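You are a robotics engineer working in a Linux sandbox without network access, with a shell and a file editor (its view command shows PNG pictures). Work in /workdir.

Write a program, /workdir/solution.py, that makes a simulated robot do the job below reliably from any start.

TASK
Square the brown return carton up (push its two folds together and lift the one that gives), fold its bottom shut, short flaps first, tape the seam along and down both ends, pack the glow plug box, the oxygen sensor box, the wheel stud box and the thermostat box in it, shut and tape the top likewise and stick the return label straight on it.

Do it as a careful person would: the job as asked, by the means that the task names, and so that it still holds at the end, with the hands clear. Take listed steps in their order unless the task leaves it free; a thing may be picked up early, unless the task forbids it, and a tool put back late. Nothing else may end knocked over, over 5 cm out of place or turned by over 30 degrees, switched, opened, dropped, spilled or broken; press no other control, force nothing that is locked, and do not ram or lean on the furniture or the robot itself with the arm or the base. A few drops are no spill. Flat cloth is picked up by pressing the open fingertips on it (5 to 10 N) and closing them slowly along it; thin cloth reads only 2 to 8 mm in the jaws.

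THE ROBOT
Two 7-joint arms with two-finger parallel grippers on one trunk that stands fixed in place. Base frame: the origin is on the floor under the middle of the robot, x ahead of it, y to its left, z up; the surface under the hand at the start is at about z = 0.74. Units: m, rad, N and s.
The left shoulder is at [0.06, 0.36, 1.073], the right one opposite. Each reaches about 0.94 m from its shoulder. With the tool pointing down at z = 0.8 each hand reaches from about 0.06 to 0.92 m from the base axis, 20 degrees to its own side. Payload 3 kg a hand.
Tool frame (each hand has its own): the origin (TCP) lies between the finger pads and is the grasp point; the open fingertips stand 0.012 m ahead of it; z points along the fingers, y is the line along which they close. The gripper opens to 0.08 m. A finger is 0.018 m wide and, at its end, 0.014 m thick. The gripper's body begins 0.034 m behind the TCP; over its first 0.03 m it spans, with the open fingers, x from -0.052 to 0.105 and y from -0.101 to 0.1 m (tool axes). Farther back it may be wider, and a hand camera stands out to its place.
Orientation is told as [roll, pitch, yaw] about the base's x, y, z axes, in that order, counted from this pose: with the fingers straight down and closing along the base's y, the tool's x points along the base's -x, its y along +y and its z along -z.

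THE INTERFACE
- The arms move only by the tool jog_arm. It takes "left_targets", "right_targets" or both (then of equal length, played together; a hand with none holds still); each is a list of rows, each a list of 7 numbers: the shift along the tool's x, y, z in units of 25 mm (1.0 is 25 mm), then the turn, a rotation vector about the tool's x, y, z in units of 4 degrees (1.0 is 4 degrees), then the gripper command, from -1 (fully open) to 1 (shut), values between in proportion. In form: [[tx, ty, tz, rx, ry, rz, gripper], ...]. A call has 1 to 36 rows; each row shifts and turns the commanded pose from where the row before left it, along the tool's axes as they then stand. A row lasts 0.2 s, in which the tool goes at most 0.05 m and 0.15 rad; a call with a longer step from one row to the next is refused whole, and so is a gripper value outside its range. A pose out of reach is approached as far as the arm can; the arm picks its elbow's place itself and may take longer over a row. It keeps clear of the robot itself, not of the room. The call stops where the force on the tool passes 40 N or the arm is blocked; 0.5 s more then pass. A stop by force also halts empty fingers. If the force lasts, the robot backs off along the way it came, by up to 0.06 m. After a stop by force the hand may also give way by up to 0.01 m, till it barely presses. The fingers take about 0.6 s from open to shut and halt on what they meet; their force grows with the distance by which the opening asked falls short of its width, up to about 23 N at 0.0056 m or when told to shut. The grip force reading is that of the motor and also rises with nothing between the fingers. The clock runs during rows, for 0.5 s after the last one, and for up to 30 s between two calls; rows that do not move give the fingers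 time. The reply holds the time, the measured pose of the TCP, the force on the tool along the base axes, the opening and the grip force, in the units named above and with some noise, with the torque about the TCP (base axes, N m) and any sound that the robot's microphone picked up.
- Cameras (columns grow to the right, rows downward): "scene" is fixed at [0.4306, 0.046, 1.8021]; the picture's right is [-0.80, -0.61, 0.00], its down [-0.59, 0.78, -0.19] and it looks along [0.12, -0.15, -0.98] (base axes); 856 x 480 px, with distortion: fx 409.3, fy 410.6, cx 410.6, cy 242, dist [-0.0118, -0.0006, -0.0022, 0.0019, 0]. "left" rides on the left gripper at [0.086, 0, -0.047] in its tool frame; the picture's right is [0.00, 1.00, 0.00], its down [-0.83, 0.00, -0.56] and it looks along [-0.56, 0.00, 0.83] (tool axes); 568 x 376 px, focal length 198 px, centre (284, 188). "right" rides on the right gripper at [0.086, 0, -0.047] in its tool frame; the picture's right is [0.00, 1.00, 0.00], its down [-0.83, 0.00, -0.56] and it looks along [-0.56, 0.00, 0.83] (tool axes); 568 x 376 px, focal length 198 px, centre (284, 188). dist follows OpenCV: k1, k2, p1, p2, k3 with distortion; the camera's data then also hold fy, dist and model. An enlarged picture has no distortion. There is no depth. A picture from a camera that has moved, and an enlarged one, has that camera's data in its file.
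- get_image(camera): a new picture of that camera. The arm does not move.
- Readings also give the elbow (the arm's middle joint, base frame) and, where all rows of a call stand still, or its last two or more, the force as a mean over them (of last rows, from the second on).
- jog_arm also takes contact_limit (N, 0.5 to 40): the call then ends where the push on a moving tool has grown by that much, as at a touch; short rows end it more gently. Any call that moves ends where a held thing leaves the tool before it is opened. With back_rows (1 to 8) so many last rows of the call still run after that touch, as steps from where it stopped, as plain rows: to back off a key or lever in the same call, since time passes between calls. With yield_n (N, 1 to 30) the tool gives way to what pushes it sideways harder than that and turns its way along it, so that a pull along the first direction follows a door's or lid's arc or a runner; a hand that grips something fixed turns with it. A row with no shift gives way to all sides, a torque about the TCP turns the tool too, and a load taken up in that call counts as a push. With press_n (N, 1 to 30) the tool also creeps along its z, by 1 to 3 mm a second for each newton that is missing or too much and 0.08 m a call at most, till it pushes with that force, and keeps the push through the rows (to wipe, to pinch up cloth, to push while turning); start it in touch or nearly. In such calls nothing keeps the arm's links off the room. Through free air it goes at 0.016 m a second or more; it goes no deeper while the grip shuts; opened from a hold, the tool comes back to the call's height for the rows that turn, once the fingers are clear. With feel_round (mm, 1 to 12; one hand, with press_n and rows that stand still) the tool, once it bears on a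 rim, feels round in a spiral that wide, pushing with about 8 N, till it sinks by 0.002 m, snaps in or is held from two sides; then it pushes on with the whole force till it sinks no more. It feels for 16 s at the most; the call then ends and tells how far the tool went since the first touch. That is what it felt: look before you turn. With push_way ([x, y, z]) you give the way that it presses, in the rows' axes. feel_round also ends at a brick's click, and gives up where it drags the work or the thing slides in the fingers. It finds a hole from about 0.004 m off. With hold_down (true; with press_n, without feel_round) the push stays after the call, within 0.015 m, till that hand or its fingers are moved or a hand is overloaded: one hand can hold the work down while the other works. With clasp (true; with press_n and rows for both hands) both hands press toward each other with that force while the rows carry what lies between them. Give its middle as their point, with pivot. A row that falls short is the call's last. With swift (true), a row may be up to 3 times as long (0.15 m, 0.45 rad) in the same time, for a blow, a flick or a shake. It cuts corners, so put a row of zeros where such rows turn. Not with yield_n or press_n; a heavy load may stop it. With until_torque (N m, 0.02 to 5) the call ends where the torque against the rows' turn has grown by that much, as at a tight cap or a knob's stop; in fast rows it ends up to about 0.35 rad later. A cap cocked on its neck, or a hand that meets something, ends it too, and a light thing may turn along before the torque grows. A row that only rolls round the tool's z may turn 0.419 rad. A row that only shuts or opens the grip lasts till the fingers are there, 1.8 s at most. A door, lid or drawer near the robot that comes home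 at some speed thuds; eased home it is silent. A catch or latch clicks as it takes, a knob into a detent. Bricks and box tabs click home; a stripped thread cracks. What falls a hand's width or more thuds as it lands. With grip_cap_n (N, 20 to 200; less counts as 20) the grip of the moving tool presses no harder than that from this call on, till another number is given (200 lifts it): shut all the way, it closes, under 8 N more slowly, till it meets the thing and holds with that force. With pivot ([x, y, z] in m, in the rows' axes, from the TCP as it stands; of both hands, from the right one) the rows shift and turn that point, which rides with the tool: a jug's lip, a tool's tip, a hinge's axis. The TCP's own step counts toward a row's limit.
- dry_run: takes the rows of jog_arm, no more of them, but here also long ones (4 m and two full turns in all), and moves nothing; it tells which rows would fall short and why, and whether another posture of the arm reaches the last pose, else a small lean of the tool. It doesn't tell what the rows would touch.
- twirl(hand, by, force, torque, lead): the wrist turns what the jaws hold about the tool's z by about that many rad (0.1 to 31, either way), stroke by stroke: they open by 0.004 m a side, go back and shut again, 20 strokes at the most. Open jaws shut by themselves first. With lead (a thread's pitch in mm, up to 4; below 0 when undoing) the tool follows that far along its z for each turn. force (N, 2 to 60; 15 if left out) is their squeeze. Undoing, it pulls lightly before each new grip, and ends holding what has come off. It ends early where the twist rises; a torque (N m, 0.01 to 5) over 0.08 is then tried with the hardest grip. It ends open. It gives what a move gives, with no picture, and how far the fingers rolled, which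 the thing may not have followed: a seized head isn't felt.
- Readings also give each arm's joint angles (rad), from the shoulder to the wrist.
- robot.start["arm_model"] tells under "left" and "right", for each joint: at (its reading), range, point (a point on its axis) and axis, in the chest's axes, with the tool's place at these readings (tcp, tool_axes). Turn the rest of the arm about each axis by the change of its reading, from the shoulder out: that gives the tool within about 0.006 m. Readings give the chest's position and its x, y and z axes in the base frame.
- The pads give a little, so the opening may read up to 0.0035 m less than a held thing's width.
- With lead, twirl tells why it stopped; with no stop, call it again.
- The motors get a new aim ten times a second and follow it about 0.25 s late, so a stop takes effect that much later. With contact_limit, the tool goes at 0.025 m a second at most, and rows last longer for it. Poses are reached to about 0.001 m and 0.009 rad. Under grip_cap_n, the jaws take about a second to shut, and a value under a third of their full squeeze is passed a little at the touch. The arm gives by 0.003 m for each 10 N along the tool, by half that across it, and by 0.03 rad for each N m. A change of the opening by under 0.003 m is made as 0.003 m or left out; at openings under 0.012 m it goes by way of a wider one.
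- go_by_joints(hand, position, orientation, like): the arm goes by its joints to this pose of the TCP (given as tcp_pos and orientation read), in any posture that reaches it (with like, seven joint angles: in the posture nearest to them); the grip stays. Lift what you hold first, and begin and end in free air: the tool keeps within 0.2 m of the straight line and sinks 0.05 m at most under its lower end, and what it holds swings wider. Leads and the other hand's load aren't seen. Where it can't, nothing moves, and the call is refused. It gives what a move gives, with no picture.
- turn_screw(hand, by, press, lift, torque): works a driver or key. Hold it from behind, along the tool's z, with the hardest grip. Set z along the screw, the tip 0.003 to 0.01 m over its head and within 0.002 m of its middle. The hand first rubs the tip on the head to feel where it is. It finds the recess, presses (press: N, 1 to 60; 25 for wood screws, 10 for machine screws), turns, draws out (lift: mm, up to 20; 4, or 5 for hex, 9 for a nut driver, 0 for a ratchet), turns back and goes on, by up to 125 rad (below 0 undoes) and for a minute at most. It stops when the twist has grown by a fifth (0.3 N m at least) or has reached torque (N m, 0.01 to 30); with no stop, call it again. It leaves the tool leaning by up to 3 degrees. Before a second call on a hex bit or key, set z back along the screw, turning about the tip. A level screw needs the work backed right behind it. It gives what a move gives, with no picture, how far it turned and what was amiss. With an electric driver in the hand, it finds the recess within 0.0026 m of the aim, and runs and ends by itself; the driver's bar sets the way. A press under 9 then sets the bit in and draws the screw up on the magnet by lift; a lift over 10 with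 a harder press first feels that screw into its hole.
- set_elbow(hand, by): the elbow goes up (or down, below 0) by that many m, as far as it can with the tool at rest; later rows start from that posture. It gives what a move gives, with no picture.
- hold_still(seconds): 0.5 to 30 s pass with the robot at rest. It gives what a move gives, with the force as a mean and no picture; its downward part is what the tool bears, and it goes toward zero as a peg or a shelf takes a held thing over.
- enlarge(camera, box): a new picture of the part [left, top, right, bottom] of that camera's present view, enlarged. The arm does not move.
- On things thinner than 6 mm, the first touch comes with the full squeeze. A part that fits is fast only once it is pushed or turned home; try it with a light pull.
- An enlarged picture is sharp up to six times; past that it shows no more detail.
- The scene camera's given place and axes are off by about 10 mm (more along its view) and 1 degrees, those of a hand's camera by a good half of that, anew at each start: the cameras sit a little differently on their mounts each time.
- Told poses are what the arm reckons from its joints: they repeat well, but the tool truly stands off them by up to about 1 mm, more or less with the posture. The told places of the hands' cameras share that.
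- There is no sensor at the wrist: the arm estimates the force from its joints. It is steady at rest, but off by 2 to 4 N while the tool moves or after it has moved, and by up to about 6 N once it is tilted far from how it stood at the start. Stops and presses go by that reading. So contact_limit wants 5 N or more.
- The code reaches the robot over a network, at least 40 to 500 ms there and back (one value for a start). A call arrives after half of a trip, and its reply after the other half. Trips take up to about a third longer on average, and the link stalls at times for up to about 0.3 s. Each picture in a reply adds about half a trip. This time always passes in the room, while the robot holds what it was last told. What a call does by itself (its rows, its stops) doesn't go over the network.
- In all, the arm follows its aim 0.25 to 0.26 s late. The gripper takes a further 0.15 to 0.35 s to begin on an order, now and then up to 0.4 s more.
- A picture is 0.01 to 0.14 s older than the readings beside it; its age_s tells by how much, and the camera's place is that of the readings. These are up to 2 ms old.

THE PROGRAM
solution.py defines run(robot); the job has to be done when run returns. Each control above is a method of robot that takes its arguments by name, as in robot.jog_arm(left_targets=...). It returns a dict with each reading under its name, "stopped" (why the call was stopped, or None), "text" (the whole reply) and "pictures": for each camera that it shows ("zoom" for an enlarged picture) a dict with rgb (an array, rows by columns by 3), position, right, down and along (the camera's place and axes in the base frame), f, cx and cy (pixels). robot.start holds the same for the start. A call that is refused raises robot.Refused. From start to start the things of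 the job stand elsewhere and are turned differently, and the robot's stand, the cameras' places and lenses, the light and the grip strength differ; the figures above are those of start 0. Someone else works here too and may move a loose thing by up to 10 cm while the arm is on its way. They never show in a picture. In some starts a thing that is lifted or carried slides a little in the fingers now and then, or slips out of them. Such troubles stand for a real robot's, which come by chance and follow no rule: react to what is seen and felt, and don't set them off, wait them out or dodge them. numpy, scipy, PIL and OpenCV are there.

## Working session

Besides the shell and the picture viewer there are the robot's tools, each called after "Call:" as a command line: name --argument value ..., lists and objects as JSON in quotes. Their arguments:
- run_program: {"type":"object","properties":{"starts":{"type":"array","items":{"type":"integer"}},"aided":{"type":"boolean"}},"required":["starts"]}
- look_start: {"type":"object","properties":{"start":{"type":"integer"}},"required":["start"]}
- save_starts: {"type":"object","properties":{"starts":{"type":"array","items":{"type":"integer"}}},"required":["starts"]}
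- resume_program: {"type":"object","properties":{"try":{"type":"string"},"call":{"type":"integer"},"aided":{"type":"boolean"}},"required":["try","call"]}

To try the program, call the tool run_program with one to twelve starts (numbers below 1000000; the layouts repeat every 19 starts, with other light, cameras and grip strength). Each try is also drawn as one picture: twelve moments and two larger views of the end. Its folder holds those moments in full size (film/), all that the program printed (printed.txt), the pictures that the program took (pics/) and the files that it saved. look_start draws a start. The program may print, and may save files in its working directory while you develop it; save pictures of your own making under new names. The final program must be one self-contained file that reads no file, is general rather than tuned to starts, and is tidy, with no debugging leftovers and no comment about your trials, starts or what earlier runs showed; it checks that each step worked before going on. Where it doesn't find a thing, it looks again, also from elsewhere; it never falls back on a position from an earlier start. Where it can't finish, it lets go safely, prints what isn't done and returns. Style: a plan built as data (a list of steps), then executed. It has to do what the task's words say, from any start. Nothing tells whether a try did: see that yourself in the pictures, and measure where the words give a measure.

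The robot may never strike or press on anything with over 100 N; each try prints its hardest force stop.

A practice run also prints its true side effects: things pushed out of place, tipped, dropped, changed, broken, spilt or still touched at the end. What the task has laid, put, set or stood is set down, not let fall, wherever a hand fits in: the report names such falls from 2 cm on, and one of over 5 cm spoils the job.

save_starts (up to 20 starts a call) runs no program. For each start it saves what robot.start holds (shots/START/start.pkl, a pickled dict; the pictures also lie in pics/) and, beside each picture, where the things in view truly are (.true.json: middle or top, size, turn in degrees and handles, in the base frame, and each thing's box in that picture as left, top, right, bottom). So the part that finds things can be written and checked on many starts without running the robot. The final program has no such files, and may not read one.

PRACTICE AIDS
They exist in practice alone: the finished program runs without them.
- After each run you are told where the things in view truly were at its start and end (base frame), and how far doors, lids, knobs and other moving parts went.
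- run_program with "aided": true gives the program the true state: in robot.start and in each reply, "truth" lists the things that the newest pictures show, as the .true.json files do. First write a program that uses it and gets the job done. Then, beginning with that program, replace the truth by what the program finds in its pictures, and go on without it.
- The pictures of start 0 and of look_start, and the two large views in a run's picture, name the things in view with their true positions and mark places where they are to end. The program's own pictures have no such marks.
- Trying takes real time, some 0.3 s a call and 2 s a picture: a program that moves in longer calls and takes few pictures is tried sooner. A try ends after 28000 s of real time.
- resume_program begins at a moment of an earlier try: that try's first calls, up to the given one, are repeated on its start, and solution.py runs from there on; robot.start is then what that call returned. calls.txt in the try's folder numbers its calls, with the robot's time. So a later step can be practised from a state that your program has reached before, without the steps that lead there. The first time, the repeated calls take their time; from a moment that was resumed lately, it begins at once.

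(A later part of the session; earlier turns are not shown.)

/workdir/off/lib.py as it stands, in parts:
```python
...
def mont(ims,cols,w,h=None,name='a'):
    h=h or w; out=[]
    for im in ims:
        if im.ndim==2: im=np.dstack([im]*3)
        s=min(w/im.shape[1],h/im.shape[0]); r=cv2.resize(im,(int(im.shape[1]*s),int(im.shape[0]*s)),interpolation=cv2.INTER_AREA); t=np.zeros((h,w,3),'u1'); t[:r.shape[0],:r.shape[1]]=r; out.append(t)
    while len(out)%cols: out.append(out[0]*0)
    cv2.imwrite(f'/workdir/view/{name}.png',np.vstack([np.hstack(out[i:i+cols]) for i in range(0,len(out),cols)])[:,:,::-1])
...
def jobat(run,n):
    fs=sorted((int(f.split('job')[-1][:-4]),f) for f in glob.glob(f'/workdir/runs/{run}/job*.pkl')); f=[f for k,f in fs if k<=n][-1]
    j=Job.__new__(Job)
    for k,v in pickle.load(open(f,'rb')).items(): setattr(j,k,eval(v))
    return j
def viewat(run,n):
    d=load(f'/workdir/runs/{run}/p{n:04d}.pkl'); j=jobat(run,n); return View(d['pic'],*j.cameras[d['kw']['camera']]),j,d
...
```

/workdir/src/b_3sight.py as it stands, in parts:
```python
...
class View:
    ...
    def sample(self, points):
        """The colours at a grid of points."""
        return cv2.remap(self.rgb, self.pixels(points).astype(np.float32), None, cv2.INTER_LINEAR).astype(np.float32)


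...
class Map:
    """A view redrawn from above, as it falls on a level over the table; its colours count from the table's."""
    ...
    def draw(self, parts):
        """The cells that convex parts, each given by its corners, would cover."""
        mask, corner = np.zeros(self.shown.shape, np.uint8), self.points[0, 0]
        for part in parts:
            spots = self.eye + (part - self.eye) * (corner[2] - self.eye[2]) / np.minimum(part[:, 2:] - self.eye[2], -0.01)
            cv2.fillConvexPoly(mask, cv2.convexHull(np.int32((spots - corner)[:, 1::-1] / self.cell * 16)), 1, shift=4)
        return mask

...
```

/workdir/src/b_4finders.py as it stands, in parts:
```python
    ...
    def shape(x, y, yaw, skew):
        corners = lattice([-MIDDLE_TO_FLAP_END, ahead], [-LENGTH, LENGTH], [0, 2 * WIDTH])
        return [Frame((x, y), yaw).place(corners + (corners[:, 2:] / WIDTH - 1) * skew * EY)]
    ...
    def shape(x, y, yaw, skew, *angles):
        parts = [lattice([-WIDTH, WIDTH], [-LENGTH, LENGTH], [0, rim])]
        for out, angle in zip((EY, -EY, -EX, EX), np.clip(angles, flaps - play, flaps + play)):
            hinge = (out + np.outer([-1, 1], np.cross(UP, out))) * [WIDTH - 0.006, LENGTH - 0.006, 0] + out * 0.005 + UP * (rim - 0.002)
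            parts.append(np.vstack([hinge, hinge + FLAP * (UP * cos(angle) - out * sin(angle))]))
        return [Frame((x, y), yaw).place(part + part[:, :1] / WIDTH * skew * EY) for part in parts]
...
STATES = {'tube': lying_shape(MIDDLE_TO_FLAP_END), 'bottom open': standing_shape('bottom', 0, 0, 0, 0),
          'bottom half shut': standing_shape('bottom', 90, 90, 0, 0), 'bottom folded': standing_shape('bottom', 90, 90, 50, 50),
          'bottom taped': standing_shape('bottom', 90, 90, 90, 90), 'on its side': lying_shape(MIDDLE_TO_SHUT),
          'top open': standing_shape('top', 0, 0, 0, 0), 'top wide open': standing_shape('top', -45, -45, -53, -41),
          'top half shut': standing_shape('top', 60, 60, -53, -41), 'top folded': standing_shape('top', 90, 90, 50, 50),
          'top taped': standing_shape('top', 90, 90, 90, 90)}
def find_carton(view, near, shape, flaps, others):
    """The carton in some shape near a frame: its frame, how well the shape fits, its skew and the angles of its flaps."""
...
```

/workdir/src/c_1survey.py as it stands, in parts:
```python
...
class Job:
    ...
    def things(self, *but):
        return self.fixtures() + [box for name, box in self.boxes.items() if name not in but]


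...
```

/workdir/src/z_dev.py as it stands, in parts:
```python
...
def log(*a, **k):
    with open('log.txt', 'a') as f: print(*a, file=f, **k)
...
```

```bash
cd /workdir && dev/LL 200 61 | cut -c1-190 | head -130
```

```text
##### 088_start61
== 0 check the cameras @ 1 t=1.1
left 165 right 322 == 1 find the things @ 21 t=18.1
== 2 choose where to work @ 46 t=38.9
station [ 0.575 -0.2  ] goal [-0.01 -0.02] -7 lying [ 0.03 -0.  ] 18
== 3 square the carton up @ 46 t=38.9
#53 t=54 grip | l e=[0,1,0] F=[1,0,1] g=49.0/19
#57 t=61 set down | l e=[0,2,0] F=[2,0,1] g=49.0/18
#75 t=89 grip | l e=[0,1,0] F=[0,0,1] g=54.8/18
#79 t=97 set down | l e=[0,2,0] F=[1,0,-1] g=54.8/18
#93 t=119 press [0.011 0.009] | l e=[0,2,3] F=[-1,3,11] g=0.0 | r e=[0,1,5] F=[-4,1,10] g=0.0
#102   see flat carton  err [14. 41.] -9
[ 8 -1 -7 -1][ 11   1 -10   1][ 3 -1 -4  0][ 4 -1 -2 -1][ 6  2 -4 -1][ 8  3 -7  0][11  7 -8  1][11 10 -8  3][ 4  2 -5 -1]#121 t=170 hook0.005 | l e=[-1,3,0] F=[3,2,2] g=0.0 | r e=[1,-1,5] F=
#123 t=176 over | r e=[0,0,0] F=[-1,-1,2] g=0.0
#129   tube: [ -36. -127.] -13 fit 0.945 [] skew 2 [] err [45. -6.] 0.6 | lw=90
== 4 stand it bottom up @ 132 t=196.8
#137 t=209 pinch | l e=[-1,2,-1] F=[2,-2,0] g=3.2/39
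#140 t=220 down | l e=[0,2,2] F=[0,1,6] g=3.2/39
#149   bottom open: [5. 2.] 0 fit 0.972 [0.825] skew -4 [ 2.  3. -7.  1.] err [ 4. -6.] -0.9 | lw=86
== 5 fold the short bottom flaps @ 152 t=241.2
#156 t=251 short | l e=[0,-2,2] F=[4,-3,5] g=80.0 | r e=[0,1,1] F=[-2,2,4] g=80.0
#162   bottom open: [8. 8.] 0 fit 0.964 [0.964] skew -2 [20. 32. -1.  3.] err [5. 3.] -0.7 | lbf=87 lw=88 rbf=91
TROUBLE the carton is as it was
#167   S trouble165 carton=[-92,-2,136]/-81/90 rbf=91
#178   bottom open: [8. 8.] 0 fit 0.966 [0.966] skew -2 [22. 22. -2.  3.] err [5. 3.] -0.6 | lbf=87 lw=88 rbf=91
#185 t=306 short | l e=[2,-2,3] F=[2,-6,9] g=80.0 | r e=[0,0,0] F=[0,2,4] g=80.0
#191   bottom half shut: [ 8. 10.] 0 fit 0.964 [0.963] skew -1 [70. 98. -1.  3.] err [5. 3.] -0.9 | lbf=92 lw=88 rbf=91
== 6 fold the long bottom flaps @ 194 t=328.5
#198 t=339 long | l e=[-1,-1,4] F=[-2,-2,8] g=79.5 | r e=[1,0,3] F=[4,-1,7] g=80.0
#204   bottom folded: [4. 7.] 2 fit 0.959 [0.943] skew -3 [94. 94. 55. 46.] err [-0. -1.] -1.4 | bbf=50 fbf=49 lbf=92 lw=88 rbf=91
== 7 tape the bottom @ 207 t=360.8
#214 t=372 grip | r e=[-1,1,-1] F=[-1,1,2] g=22.0/39
#233 t=407 hold | l e=[2,0,11] F=[2,2,20] g=78.6
  wall d=0.0 F=4.1 True
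  seam z=0.7 F=9.6 True  seam z=0.9 F=7.6 True  seam z=0.5 F=11.7 True
  seam z=1.5 F=11.8 True  seam z=2.3 F=10.0 True  seam z=2.6 F=10.5 True
#270 t=472 hold | l e=[1,0,6] F=[-1,2,10] g=79.5
  wall d=5.0 F=7.9 True
#283   !jog_arm heard: snap
  heard  snap [1 1 1 1 1 1 1 1 1 1]
#288 t=510 set down | r e=[0,0,3] F=[0,1,-6] g=22.0/39
#297   bottom taped: [6. 6.] 1 fit 0.958 [0.945] skew 2 [89. 89. 93. 90.] err [ 2. -1.] -1.3 | bbf=90 fbf=90 lbf=92 lw=88 rbf=91
changed thermostat box
== 8 lay the carton on its side @ 306 t=537.0
#312 t=549 clasp | l e=[1,5,1] F=[3,12,3] g=30.4/0 | r e=[0,-6,0] F=[3,-9,-1] g=30.4/0
#314 t=557 down | l e=[0,5,1] F=[0,12,2] g=30.7/1 | r e=[2,-6,3] F=[4,-12,4] g=29.9/0
#323   on its side: [31.  4.] 10 fit 0.943 [0.93] skew 2 [] err [26. -0.] 7.5 | bbf=90 fbf=90 lbf=91 lw=88 rbf=90
== 9 stand it on its bottom @ 326 t=575.3
#331 t=586 pinch | l e=[0,0,0] F=[0,0,0] g=3.5/39
#333 t=594 down | l e=[1,0,2] F=[2,1,4] g=3.2/39
#340   top open: [ 1. -4.] -2 fit 0.979 [0.931] skew 4 [-1.  5.  4.  2.] err [ 4. -6.] 0.3 | lw=88
== 10 open the top wide @ 343 t=612.1
#347 t=622 splay | l e=[0,-1,1] F=[-1,-2,4] g=36.5/0 | r e=[0,0,1] F=[1,1,1] g=36.5/1
#354 t=637 splay | l e=[0,-1,3] F=[4,1,7] g=37.1/2 | r e=[0,0,2] F=[-3,0,4] g=36.5/1
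#360   top wide open: [-3. -4.] -3 fit 0.972 [0.802] skew 5 [-37. -38. -49. -69.] err [-1. -3.] -1.5 | btf=-54 ftf=-42 ltf=-46 lw=88 rtf=-46
== 11 pack the glow plug box @ 363 t=654.2
#370 t=664 grip | l e=[-1,0,0] F=[0,0,1] g=41.2/18
#376 t=679 in -0 | l e=[-3,-2,0] F=[-2,0,1] g=41.2/19
#381   see glow plug box packed at [ 2. 79.] -1 z=21 tilt=0 err [-1.  2.] -1
#384   top wide open: [ 9. -7.] -4 fit 0.971 [] skew 3 [-38. -37. -50. -66.] err [ 0. -4.] -0.6 | btf=-54 ftf=-42 ltf=-46 lw=88 rtf=-46
== 12 pack the oxygen sensor box @ 387 t=697.3
#394 t=707 grip | l e=[0,0,0] F=[0,0,2] g=49.0/19
#400 t=722 in -1 | l e=[-2,0,-1] F=[2,0,-1] g=49.0/19
#405   see oxygen sensor box packed at [-10. -74.] -0 z=30 tilt=0 err [-2.  9.] 0
#408   top wide open: [ 7. -6.] -4 fit 0.972 [] skew 4 [-38. -37. -48. -71.] err [-1. -2.] -0.5 | btf=-54 ftf=-42 ltf=-46 lw=88 rtf=-46
== 13 pack the wheel stud box @ 411 t=740.2
#418 t=750 grip | l e=[-2,0,-1] F=[0,0,1] g=49.3/19
#424 t=764 in -2 | l e=[-2,1,-2] F=[2,0,0] g=49.3/19
#428   see wheel stud box packed at [ 44. -64.] 5 z=24 tilt=0 err [ 76. -63.] 6
#431   top wide open: [ 7. -6.] -3 fit 0.971 [] skew 4 [-37. -39. -48. -59.] err [-1. -2.] -0.5 | btf=-54 ftf=-42 ltf=-46 lw=88 rtf=-46
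== 14 pack the thermostat box @ 434 t=780.8
#441 t=794 grip | l e=[-1,1,-1] F=[2,1,1] g=54.8/19
#447 t=808 in 0 | l e=[-2,1,0] F=[0,0,3] g=54.8/18
#451   see thermostat box packed at [42. -3.] 2 z=29 tilt=0 err [-1. -8.] 2
#454   top wide open: [10. -6.] -3 fit 0.973 [] skew 3 [-38. -38. -51. -74.] err [ 2. -2.] -0.1 | btf=-54 ftf=-42 ltf=-46 lw=88 rtf=-46
== 15 fold the short top flaps @ 456 t=824.1
#460 t=835 short | l e=[-3,-1,1] F=[4,-4,5] g=80.0 | r e=[1,5,1] F=[-2,3,6] g=80.0
#466   top half shut: [ 7. -3.] -3 fit 0.967 [0.814] skew 4 [ 61.  57. -48. -44.] err [-1. -0.] -0.2 | btf=-54 ftf=-42 ltf=58 lw=88 rtf=56
== 16 fold the long top flaps @ 468 t=849.6
#472   MOVED carton [13 -2  0] 0
#472   !jog_arm stopped in row 9 (left hand): F passed its limit at 40 N 
TROUBLE a move was cut short: stopped in row 9 (left hand): the force on the tool passed its limit at 40 N (the readings are from after the stop); the commanded pose is now the measured one
#474   S trouble472 bbf=90 btf=-80 carton=[100,-2,52]/-85/90 fbf=90 glow=[7,74,21]/-176/0 lbf=90 ltf=86 lw=88 oxygen=[4,-87,30]/4/0 rbf=90 rtf=86 thermostat=[57,1,29]/3/0 wheel=[-15,2,24]/-8
#491   top half shut: [25. -4.] -5 fit 0.968 [0.575] skew 7 [ 63.  55. -54. -34.] err [3. 1.] -2.2 | btf=-54 ftf=-42 ltf=58 lw=88 rtf=56
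#503   top half shut: [21.  2.] -3 fit 0.963 [] skew 5 [ 58.  60. -48. -46.] err [-2.  0.] -0.9 | btf=-54 ftf=-42 ltf=58 lw=88 rtf=56
#511 t=932 far80 | l e=[0,1,2] F=[-1,-1,10] g=0.0 | r e=[1,-1,5] F=[1,-2,7] g=80.0
#517 t=949 near | l e=[4,2,5] F=[7,-3,16] g=80.0 | r e=[1,0,8] F=[-2,-2,15] g=80.0
#523   top folded: [24. -0.] -3 fit 0.952 [0.653] skew 9 [87. 65. 59. 56.] err [ 2. -2.] -0.9 | btf=50 ftf=53 ltf=89 lw=88 rtf=89
== 17 tape the top @ 525 t=968.6
#532 t=980 grip | r e=[0,1,0] F=[2,1,-1] g=22.0/39
#552 t=1017 hold | l e=[1,1,9] F=[-1,3,20] g=79.2
  wall d=0.0 F=8.0 True
  seam z=0.3 F=9.7 True  seam z=0.5 F=8.0 True  seam z=0.2 F=10.7 True
  seam z=0.9 F=12.9 True  seam z=2.0 F=8.5 True  seam z=1.8 F=9.5 True
#583   !jog_arm left hand out of reach, approached as far as the arm can: row 5 (row 5: the arm would meet the other arm; short by 0.031 m and 0.0 rad)
TROUBLE a move was cut short: left hand out of reach, approached as far as the arm can: row 5 (row 5: the arm would meet the other arm; short by 0.031 m and 0.0 rad)
#585   S trouble583 btf=90 carton=[85,3,52]/-84/90 ftf=90 glow=[-10,77,21]/-175/0 lbf=90 ltf=90 lw=88 oxygen=[-10,-85,30]/5/0 red=[2,262,201]/-85/90 rtf=90 thermostat=[41,4,28]/5/0 wheel=[-3
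#594   !jog_arm heard: snap
#598 t=1109 set down | r e=[3,0,0] F=[2,-1,-4] g=22.0/39
#609   top taped: [27. -0.] -2 fit 0.951 [0.944] skew 10 [85. 95. 74. 91.] err [ 4. -2.] 0.1 | btf=90 ftf=90 ltf=90 lw=88 rtf=90
#618 t=1144 grip | r e=[0,0,1] F=[0,3,3] g=22.0/39
#621   !jog_arm stopped in row 4 (right hand): the held thing left the tool
TROUBLE a move was cut short: stopped in row 4 (right hand): the held thing left the tool; the commanded pose is now the measured one
#623   S trouble621 carton=[82,2,52]/-84/90 glow=[-11,77,21]/-175/0 oxygen=[-14,-84,30]/5/0 rbf=90 red=[42,-458,29]/8/0 rtf=90 thermostat=[38,4,28]/5/0 wheel=[-32,4,23]/-85/0
#636   top taped: [24. -1.] -3 fit 0.954 [0.946] skew 12 [76. 92. 87. 96.] err [ 2. -2.] -1.5 | btf=90 ftf=90 ltf=90 lw=88 rtf=90
#652 t=1192 grip | r e=[0,0,1] F=[5,1,0] g=22.0/39
#669 t=1224 hold | l e=[1,-1,5] F=[0,2,10] g=79.5
  wall d=2.5 F=6.2 True
  seam z=-1.0 F=9.0 True  seam z=-1.0 F=7.2 True  seam z=-1.5 F=11.5 True
  seam z=-1.7 F=11.5 True  seam z=-1.0 F=12.8 True  seam z=0.1 F=9.5 True
#702   !jog_arm left hand out of reach, approached as far as the arm can: row 5 (row 5: the arm would meet the other arm; short by 0.018 m and 0.0 rad)
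TROUBLE a move was cut short: left hand out of reach, approached as far as the arm can: row 5 (row 5: the arm would meet the other arm; short by 0.018 m and 0.0 rad)
#704   S trouble702 btf=90 carton=[85,4,52]/-84/90 ftf=90 glow=[-11,77,21]/-175/0 lbf=90 ltf=90 lw=88 oxygen=[-10,-84,30]/5/0 red=[1,262,202]/-86/90 rtf=90 thermostat=[40,5,28]/5/0 wheel=[-3
#713   !jog_arm heard: snap
#717 t=1319 set down | r e=[0,0,1] F=[1,2,1] g=22.0/39
#728   top taped: [26.  0.] -2 fit 0.965 [0.959] skew 11 [87. 96. 94. 77.] err [ 3. -1.] -0.5 | btf=90 ftf=90 ltf=90 lw=88 rtf=90
#744 t=1364 grip | r e=[-1,0,0] F=[-1,-1,2] g=22.0/39
#761 t=1395 hold | l e=[0,-1,6] F=[0,2,12] g=79.8
  wall d=2.5 F=8.1 True
  seam z=0.9 F=12.9 True  seam z=2.1 F=8.1 True  seam z=1.8 F=7.5 True
  seam z=1.3 F=7.0 True  seam z=0.8 F=11.0 True  seam z=1.3 F=7.3 True
#793   !jog_arm left hand out of reach, approached as far as the arm can: row 5 (row 5: the arm would meet the other arm; short by 0.009 m and 0.0 rad)
TROUBLE a move was cut short: left hand out of reach, approached as far as the arm can: row 5 (row 5: the arm would meet the other arm; short by 0.009 m and 0.0 rad)
#795   S trouble793 btf=90 carton=[83,2,52]/-84/90 ftf=90 glow=[-10,77,21]/-175/0 ltf=90 lw=88 oxygen=[-13,-85,30]/5/0 red=[-1,260,201]/-85/90 rtf=90 thermostat=[39,4,28]/5/0 wheel=[-31,3,23
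#804   !jog_arm heard: snap
#808 t=1491 set down | r e=[-1,-1,3] F=[0,1,-4] g=22.0/39
#819   top taped: [26.  0.] -3 fit 0.952 [0.945] skew 10 [86. 85. 90. 91.] err [ 4. -1.] -0.5 | btf=90 ftf=90 ltf=90 lw=88 rtf=90
#828 t=1529 grip | r e=[0,0,0] F=[0,2,1] g=22.0/39
#846 t=1562 hold | l e=[1,0,7] F=[-2,2,10] g=79.8
  wall d=0.0 F=2.4 True
```

```bash
cd /workdir && cat > off/c1.py <<'E'
exec(open('off/lib.py').read())
import re
def carton_views(run):
    out=[]
    for l in open(f'runs/{run}/log.txt'):
        m=re.search(r'#(\d+)   ([a-z ]+): \[.*fit',l)
        if m: out.append((int(m[1]),m[2]))
    return out
if __name__=='__main__':
    run=sys.argv[1]; ims=[]; seen=set()
    for n,st in carton_views(run):
        if st in seen: continue
        seen.add(st); v,j,d=viewat(run,n); ims.append(v.rgb[20:300,134:434])
    mont(ims,4,400,374)
E
python3 off/c1.py 088_start61
```

```text
(no output)
```

View /workdir/view/a.png

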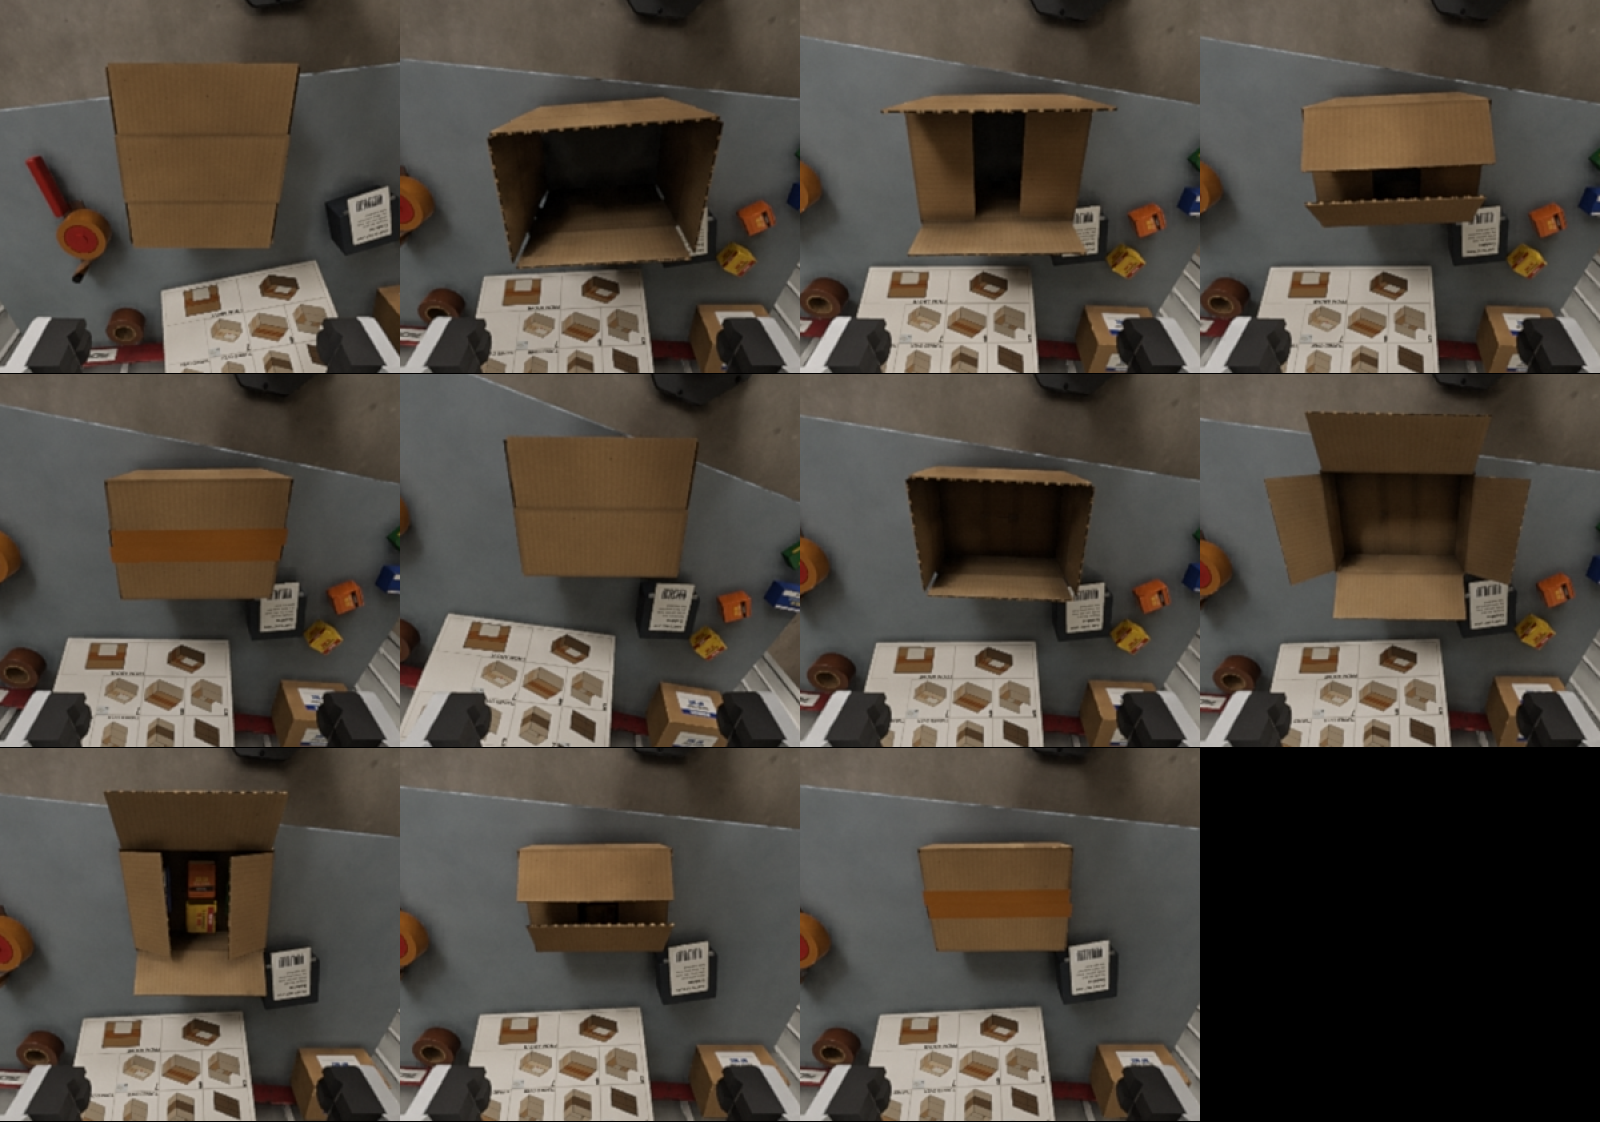

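```bash
cd /workdir && for s in 68 69 70 71 72; do dev/LL 300 $s | grep -vE "^  (seam|wall|heard)|grip \||set down|splay|pinch|down \||clasp|^\[|over \||^==" | cut -c1-200 | awk '!/TROUBLE/ || !seen[$0]++' | head -42; done
```

```text
##### 088_start68
left 297 right 219 == 1 find the things @ 21 t=14.4
station [ 0.525 -0.238] goal [-0.01  0.1 ] -13 lying [-0.01  0.04] 7
#55 t=44 press [0.01 0.01] | l e=[0,0,5] F=[-3,2,11] g=0.0 | r e=[-1,0,5] F=[-3,-1,12] g=0.0
#63   see flat carton  err [ 56. -21.] -27
#90   tube: [-48. -10.] -19 fit 0.952 [] skew 2 [] err [ 42. -19.] 0.1 | lw=89
#110   bottom open: [3. 2.] 0 fit 0.983 [0.806] skew -5 [4. 0. 1. 1.] err [ 4. -4.] -1.4 | lw=86
#117 t=162 short | l e=[1,-2,3] F=[-1,-4,7] g=80.0 | r e=[0,1,1] F=[0,3,5] g=80.0
#123   bottom half shut: [3. 1.] 0 fit 0.954 [0.953] skew -3 [93. 92. -1.  3.] err [ 5. -3.] -0.1 | lbf=89 lw=88 rbf=88
#130 t=193 long | l e=[-1,-1,5] F=[-3,-2,7] g=80.0 | r e=[0,-1,3] F=[2,1,8] g=80.0
#136   bottom folded: [ 2. -1.] 1 fit 0.952 [0.931] skew -8 [96. 98. 57. 48.] err [-2. -4.] -0.3 | bbf=50 fbf=48 lbf=89 lw=88 rbf=90
#165 t=255 hold | l e=[2,1,12] F=[-2,1,20] g=79.0
#167   !jog_arm heard: thud | stopped in row 6 (right hand): the held thing left the tool
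TROUBLE a move was cut short: stopped in row 6 (right hand): the held thing left the tool; the commanded pose is now the measured one
#169   S trouble167 bbf=85 carton=[-84,4,136]/-82/90 fbf=85 lbf=90 lw=88 rbf=90 red=[-8,-232,100]/101/90
#170   !jog_arm stopped in row 1 (right hand): the held thing left the tool
#171   MOVED carton [-2 16  0] 0
#171   MOVED red tape gun [  21 -141  -50] 0
#178   !dry_run right hand would fall short: row 3, 4, 5, 6 (row 3: joint 5, 6 at its end (1 is at the shoulder); short by 0.006 m and 0.157 rad; another posture of the arm reaches the last pose)
   by joints right
#186   bottom folded: [ 2. 19.] 1 fit 0.951 [0.943] skew -4 [98. 92. 68. 51.] err [-2. -2.] -0.8 | bbf=53 fbf=53 lbf=89 lw=88 rbf=89 rtf=6
#193   MOVED carton [  3 -13   0] 1
#199   bottom folded: [3. 2.] 2 fit 0.948 [] skew -6 [91. 94. 64. 51.] err [-2. -4.] -0.2 | bbf=52 fbf=53 lbf=89 lw=88 rbf=89 rtf=6
#205   see tape gun hover NONE
TROUBLE the tape gun is nowhere to be seen
#225   S trouble223 bbf=52 carton=[-84,2,136]/-81/90 fbf=53 lbf=89 lw=88 rbf=89
#236   bottom folded: [4. 3.] 2 fit 0.949 [0.941] skew -5 [94. 98. 65. 51.] err [-2. -3.] -0.6 | bbf=52 fbf=53 lbf=89 lw=88 rbf=89 rtf=6
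#242   see tape gun hover NONE
#262   S trouble260 bbf=52 carton=[-84,1,136]/-81/90 fbf=53 lbf=89 lw=88 rbf=89
#275   bottom folded: [5. 3.] 2 fit 0.949 [0.939] skew -7 [100.  92.  61.  51.] err [-1. -3.] -0.4 | bbf=52 fbf=53 lbf=89 lw=88 rbf=89 rtf=6
#281   see tape gun hover NONE
#301   S trouble299 bbf=52 carton=[-85,2,136]/-81/90 fbf=53 lbf=89 lw=88 rbf=89
#312   bottom folded: [3. 3.] 2 fit 0.951 [0.942] skew -6 [99. 91. 63. 51.] err [-2. -4.] -0.4 | bbf=52 fbf=53 lbf=89 lw=88 rbf=89 rtf=6
#318   see tape gun hover NONE
#339   S trouble337 bbf=52 carton=[-84,2,136]/-81/90 fbf=53 lbf=89 lw=88 rbf=89
Traceback (most recent call last):
<run_path>.Trouble: GAVE UP

#349   S fail bbf=52 carton=[-84,2,136]/-81/90 fbf=53 rbf=89 red=[-12,-378,49]/101/90 rtf=6
END 349 t=470
##### 088_start69
left 314 right 352 == 1 find the things @ 21 t=21.4
station [ 0.575 -0.2  ] goal [0.01 0.06] 8 lying [ 0.03 -0.  ] 8
#92 t=136 press [0.015 0.01 ] | l e=[1,0,6] F=[-4,5,12] g=0.0 | r e=[0,-1,6] F=[-4,1,12] g=0.0
#127   tube: [ 12. -44.] 0 fit 0.942 [] skew -0 [] err [43. 13.] 0.4 | lw=90
#147   bottom open: [6. 1.] 1 fit 0.980 [0.8] skew -6 [3. 2. 0. 4.] err [ 4. -5.] 0.1 | lw=86
#154 t=280 short | l e=[1,-1,3] F=[2,-5,6] g=80.0 | r e=[0,1,1] F=[-4,1,5] g=80.0
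#160   bottom half shut: [7. 4.] 1 fit 0.960 [0.958] skew -1 [81. 68. -1.  4.] err [3. 2.] -0.4 | lbf=90 lw=89 rbf=89
#167 t=316 long | l e=[-1,-2,5] F=[0,-4,8] g=80.0 | r e=[1,-3,4] F=[2,-1,9] g=80.0
#173   bottom folded: [6. 2.] 2 fit 0.945 [0.937] skew -2 [93. 92. 56. 49.] err [-1. -2.] -1.9 | bbf=50 fbf=48 lbf=90 lw=88 rbf=89
#203 t=390 hold | l e=[2,-1,11] F=[1,0,18] g=79.0
#238 t=459 hold | l e=[1,0,5] F=[-1,0,10] g=80.0
#251   !jog_arm heard: snap
#264   bottom taped: [ 5. -1.] 2 fit 0.943 [0.931] skew 0 [92. 91. 92. 91.] err [ 0. -2.] -2.3 | bbf=90 fbf=90 lbf=90 lw=88 rbf=90
#282   on its side: [31.  3.] -0 fit 0.926 [0.922] skew 2 [] err [-43.  -4.] -0.0 | bbf=90 fbf=90 lbf=90 lw=88 rbf=90
#301   top open: [1. 3.] -3 fit 0.975 [0.916] skew 5 [4. 1. 3. 4.] err [ 3. -0.] -1.2 | lw=88
changed oxygen sensor box
#327   top wide open: [3. 4.] -5 fit 0.964 [0.815] skew 6 [-35. -40. -47. -42.] err [-3. -0.] -1.3 | btf=-53 ftf=-41 ltf=-46 lw=88 rtf=-45
#343 t=689 in 1 | l e=[-3,-1,1] F=[1,-1,-2] g=41.1/20
#348   see glow plug box packed at [ 2. 73.] -3 z=21 tilt=0 err [-1.  2.] 0
#351   top wide open: [1. 4.] -4 fit 0.964 [] skew 3 [-34. -39. -45. -68.] err [-5. -1.] 0.0 | btf=-53 ftf=-41 ltf=-46 lw=88 rtf=-45
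#367 t=738 in -0 | l e=[-1,1,0] F=[2,-2,0] g=48.8/21
#372   see oxygen sensor box packed at [ -9. -66.] 1 z=30 tilt=0 err [-1.  8.] 0
#375   top wide open: [1. 2.] -4 fit 0.966 [] skew 3 [-36. -37. -45. -61.] err [-5. -3.] 0.3 | btf=-53 ftf=-41 ltf=-46 lw=88 rtf=-45
#391 t=786 in 0 | l e=[-2,1,0] F=[0,1,1] g=59.4/20
#395   see wheel stud box packed at [-30.   2.] -1 z=25 tilt=4 err [-4. -2.] -1
#398   top wide open: [2. 3.] -4 fit 0.964 [] skew 4 [-36. -38. -45. -60.] err [-5. -2.] -0.3 | btf=-53 ftf=-41 ltf=-46 lw=88 rtf=-45
#414   !jog_arm stopped in row 9 (left hand): F changed by as much as was asked
#414 t=832 in 3 | l e=[0,0,0] F=[1,0,1] g=54.7/20
#418   see thermostat box packed at [38.  5.] -90 z=29 tilt=0 err [-4.  1.] 0
#421   top wide open: [1. 4.] -4 fit 0.965 [] skew 2 [-35. -39. -44. -64.] err [-6. -1.] 0.2 | btf=-53 ftf=-41 ltf=-46 lw=88 rtf=-45
#427 t=862 short | l e=[-1,-2,2] F=[2,-6,6] g=80.0 | r e=[1,2,1] F=[-2,0,6] g=80.0
#433   top half shut: [2. 5.] -4 fit 0.961 [0.78] skew 3 [ 54.  58. -46. -42.] err [-4.  1.] 0.2 | btf=-53 ftf=-41 ltf=57 lw=88 rtf=57
#439   MOVED carton [13  0  0] 0
#440   MOVED carton [-32  11   0] 2
#441   MOVED carton [-34   0   0] -1
#441   !jog_arm stopped in row 20 (right hand): F passed its limit at 55 N 
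TROUBLE a move was cut short: stopped in row 20 (right hand): the force on the tool passed its limit at 55 N (the readings are from after the stop); the commanded pose is now the measured one
#443   S trouble441 bbf=90 carton=[39,15,52]/-85/90 fbf=90 ftf=-4 glow=[-46,85,21]/-179/0 lbf=90 ltf=89 oxygen=[-58,-62,30]/6/0 rbf=90 rtf=89 thermostat=[-11,15,29]/-175/0 wheel=[-78,14,25]/6/3
#460   top half shut: [-59.  21.] -3 fit 0.948 [0.576] skew 1 [ 51.  50. -36. -27.] err [-13.  -3.] 0.7 | btf=-53 ftf=-16 ltf=57 lw=88 rtf=56
#472   top half shut: [-61.   4.] -2 fit 0.952 [] skew 4 [ 56.  52. -36. -29.] err [-15.  -3.] -0.5 | btf=-53 ftf=-16 ltf=57 lw=88 rtf=56
#478   !jog_arm stopped in row 9 (left hand): F passed its limit at 43 N 
##### 088_start70
left 216 right 113 == 1 find the things @ 21 t=16.5
station [ 0.625 -0.162] goal [0.01 0.08] 7 lying [ 0.03 -0.  ] 7
#92 t=109 press [0.017 0.01 ] | l e=[0,1,8] F=[-4,2,11] g=0.0 | r e=[0,-1,6] F=[-5,-1,14] g=0.0
#127   tube: [ 11. -36.] 0 fit 0.941 [] skew 3 [] err [44. -1.] 0.1 | lw=89
#147   bottom open: [5. 2.] 1 fit 0.986 [0.775] skew -7 [ 4.  1. -0.  3.] err [ 5. -6.] -0.7 | lw=85
#154 t=236 short | l e=[1,-2,3] F=[2,-4,4] g=80.0 | r e=[0,1,1] F=[0,4,5] g=80.0
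#160   bottom open: [5. 2.] 1 fit 0.964 [0.959] skew -1 [20. 20. -1.  4.] err [ 5. -1.] 0.3 | lbf=89 lw=89 rbf=89
TROUBLE the carton is as it was
#165   S trouble163 carton=[-92,1,136]/-82/90
#176   bottom open: [5. 4.] 1 fit 0.965 [0.956] skew -4 [19. 21. -2.  4.] err [5. 1.] 0.1 | lbf=89 lw=89 rbf=89
#183 t=293 short | l e=[0,-2,3] F=[2,-3,4] g=80.0 | r e=[1,1,3] F=[-1,1,6] g=80.0
#189   bottom half shut: [5. 6.] 1 fit 0.965 [0.963] skew -2 [93. 77. -1.  3.] err [4. 2.] -0.8 | lbf=91 lw=88 rbf=89
#196 t=325 long | l e=[0,-2,8] F=[4,0,6] g=80.0 | r e=[1,-1,7] F=[-2,-3,11] g=80.0
#202   bottom folded: [1. 3.] 2 fit 0.949 [0.935] skew -3 [95. 96. 54. 45.] err [-2. -1.] -0.5 | bbf=46 fbf=47 lbf=91 lw=88 rbf=89
#232 t=393 hold | l e=[0,-1,13] F=[0,-1,18] g=78.5
TROUBLE a move was cut short: right hand out of reach, approached as far as the arm can: row 6 (row 6: the arm would meet the other arm; short by 0.005 m and 0.0 rad)
#252   S trouble250 bbf=90 carton=[-84,0,136]/-80/90 fbf=90 lbf=91 lw=88 rbf=90 red=[1,-59,349]/-81/90
   astray {'left': array([-0., -0., -7.])}
#262   !jog_arm heard: snap
   astray {'right': array([ 0.,  3., -4.])}
#276   bottom taped: [ 0. -1.] 3 fit 0.938 [0.924] skew -2 [94. 90. 97. 94.] err [-1. -5.] -0.3 | bbf=90 fbf=90 lbf=91 lw=88 rbf=90
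#304 t=512 hold | l e=[2,0,7] F=[1,0,9] g=80.0
TROUBLE a move was cut short: right hand out of reach, approached as far as the arm can: row 4 (row 4: the arm would meet the other arm; short by 0.004 m and 0.0 rad)
#324   S trouble322 bbf=90 carton=[-85,5,136]/-80/90 fbf=90 lbf=91 lw=88 rbf=90 red=[0,-66,349]/-81/90
   astray {'left': array([ 1.,  1., -5.])}
#349   bottom taped: [-0. -1.] 3 fit 0.937 [0.923] skew -3 [90. 95. 97. 95.] err [-1. -5.] -0.3 | bbf=90 fbf=90 lbf=91 lw=88 rbf=90
#378 t=634 hold | l e=[1,0,8] F=[1,0,10] g=80.0
#416 t=698 hold | l e=[1,0,6] F=[-2,2,9] g=80.0
#429   !jog_arm heard: snap
#441   bottom taped: [ 1. -3.] 3 fit 0.943 [0.93] skew -6 [ 95.  94.  95. 100.] err [-2. -3.] -0.0 | bbf=90 fbf=90 lbf=91 lw=88 rbf=90
#459   on its side: [27. -8.] -0 fit 0.930 [0.929] skew 6 [] err [23. -3.] -4.2 | bbf=90 fbf=90 lbf=90 lw=88 rbf=90
#478   top open: [-0. -0.] -2 fit 0.984 [0.929] skew 3 [2. 2. 1. 3.] err [ 4. -3.] 0.1 | lw=88
#498   top wide open: [-8.  3.] -3 fit 0.965 [0.801] skew 3 [-37. -38. -47. -40.] err [-3. -4.] 0.4 | btf=-53 ftf=-42 ltf=-45 lw=88 rtf=-45
#514 t=887 in 1 | l e=[-1,0,1] F=[-2,1,-2] g=41.2/18
#519   see glow plug box packed at [ 3. 73.] -1 z=21 tilt=0 err [-2.  2.] 0
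#522   top wide open: [-7.  3.] -2 fit 0.966 [] skew 3 [-37. -38. -47. -43.] err [-3. -3.] 0.7 | btf=-53 ftf=-42 ltf=-45 lw=88 rtf=-45
#538 t=932 in -2 | l e=[0,1,-2] F=[2,0,-2] g=48.9/18
#543   see oxygen sensor box packed NONE
TROUBLE the oxygen sensor box does not show in the carton
#545   S trouble543 bbf=90 btf=-53 carton=[89,2,52]/-86/90 ftf=-42 glow=[4,71,21]/-176/0 ltf=-45 lw=88 oxygen=[-4,-82,30]/-175/0 rbf=90 rtf=-45
   astray {'left': array([-2., -1.,  5.])}
##### 088_start71
left 276 right 155 == 1 find the things @ 21 t=17.5
#44   see flat carton  err [ 3. -1.] 0
station [ 0.575 -0.2  ] goal [-0.03  0.14] 8 lying [-0.    0.04] 8
TROUBLE there is no room to take the glow plug box
#67   S trouble65 carton=[567,-111,742]/-81/0 glow=[603,120,754]/-102/0
#83   S trouble81 carton=[567,-111,742]/-81/0 glow=[603,120,754]/-102/0
#97   S trouble95 carton=[567,-111,742]/-81/0 glow=[603,120,754]/-102/0
#111   S trouble109 carton=[567,-111,742]/-81/0 glow=[603,120,754]/-102/0
#125   S trouble123 carton=[567,-111,742]/-81/0 glow=[603,120,754]/-102/0
Traceback (most recent call last):
<run_path>.Trouble: GAVE UP

#135   S fail carton=[567,-111,742]/-81/0 glow=[603,120,754]/-102/0
END 135 t=160
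##### 088_start72
left 372 right 322 == 1 find the things @ 21 t=16.7
station [ 0.575 -0.2  ] goal [-0.01  0.08] 8 lying [ 0.03 -0.  ] 8
TROUBLE there is no free place for the oxygen sensor box
#111   S trouble109 carton=[564,-284,742]/-77/0 oxygen=[620,-94,762]/-2/0 thermostat=[669,121,765]/105/0
#131   S trouble129 carton=[564,-284,742]/-77/0 oxygen=[620,-94,762]/-2/0 thermostat=[669,121,765]/105/0
#151   S trouble149 carton=[564,-284,742]/-77/0 oxygen=[620,-94,762]/-2/0 thermostat=[669,121,765]/105/0
#171   S trouble169 carton=[564,-284,742]/-77/0 oxygen=[620,-94,762]/-2/0 thermostat=[669,121,765]/105/0
#191   S trouble189 carton=[564,-284,742]/-77/0 oxygen=[620,-94,762]/-2/0 thermostat=[669,121,765]/105/0
Traceback (most recent call last):
<run_path>.Trouble: GAVE UP

#203   S fail carton=[564,-284,742]/-77/0 oxygen=[620,-94,762]/-2/0 thermostat=[669,121,765]/105/0
END 203 t=281
```

```bash
cd /workdir
cat > off/c2.py <<'E'
__name__='x'; exec(open('off/c1.py').read())
run=sys.argv[1]; ims=[]; seen=set()
oldfit=Map.fit
def spy(self,patch,shape,guess,steps):
    r=oldfit(self,patch,shape,guess,steps); spy.last=(self,patch,shape(*r[0])); return r
Map.fit=spy
for n,st in carton_views(run):
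    if st in seen: continue
    seen.add(st); v,j,d=viewat(run,n); j2=jobat(run,n+12)
    r=find_carton(v,j2.carton or j.carton,*STATES[st],j.things()); ch,patch,parts=spy.last
    im=np.uint8(np.clip(v.sample(ch.points)*1.4,0,255)); dr=ch.draw(parts)>0
    im[patch&~dr&ch.shown]=(255,0,0); im[dr&~patch&ch.shown]=(0,255,0)
    ims.append(im[::-1,::-1][70:-70,70:-70])
mont(ims,4,400)
E
python3 off/c2.py 088_start69
```

```text
(no output)
```

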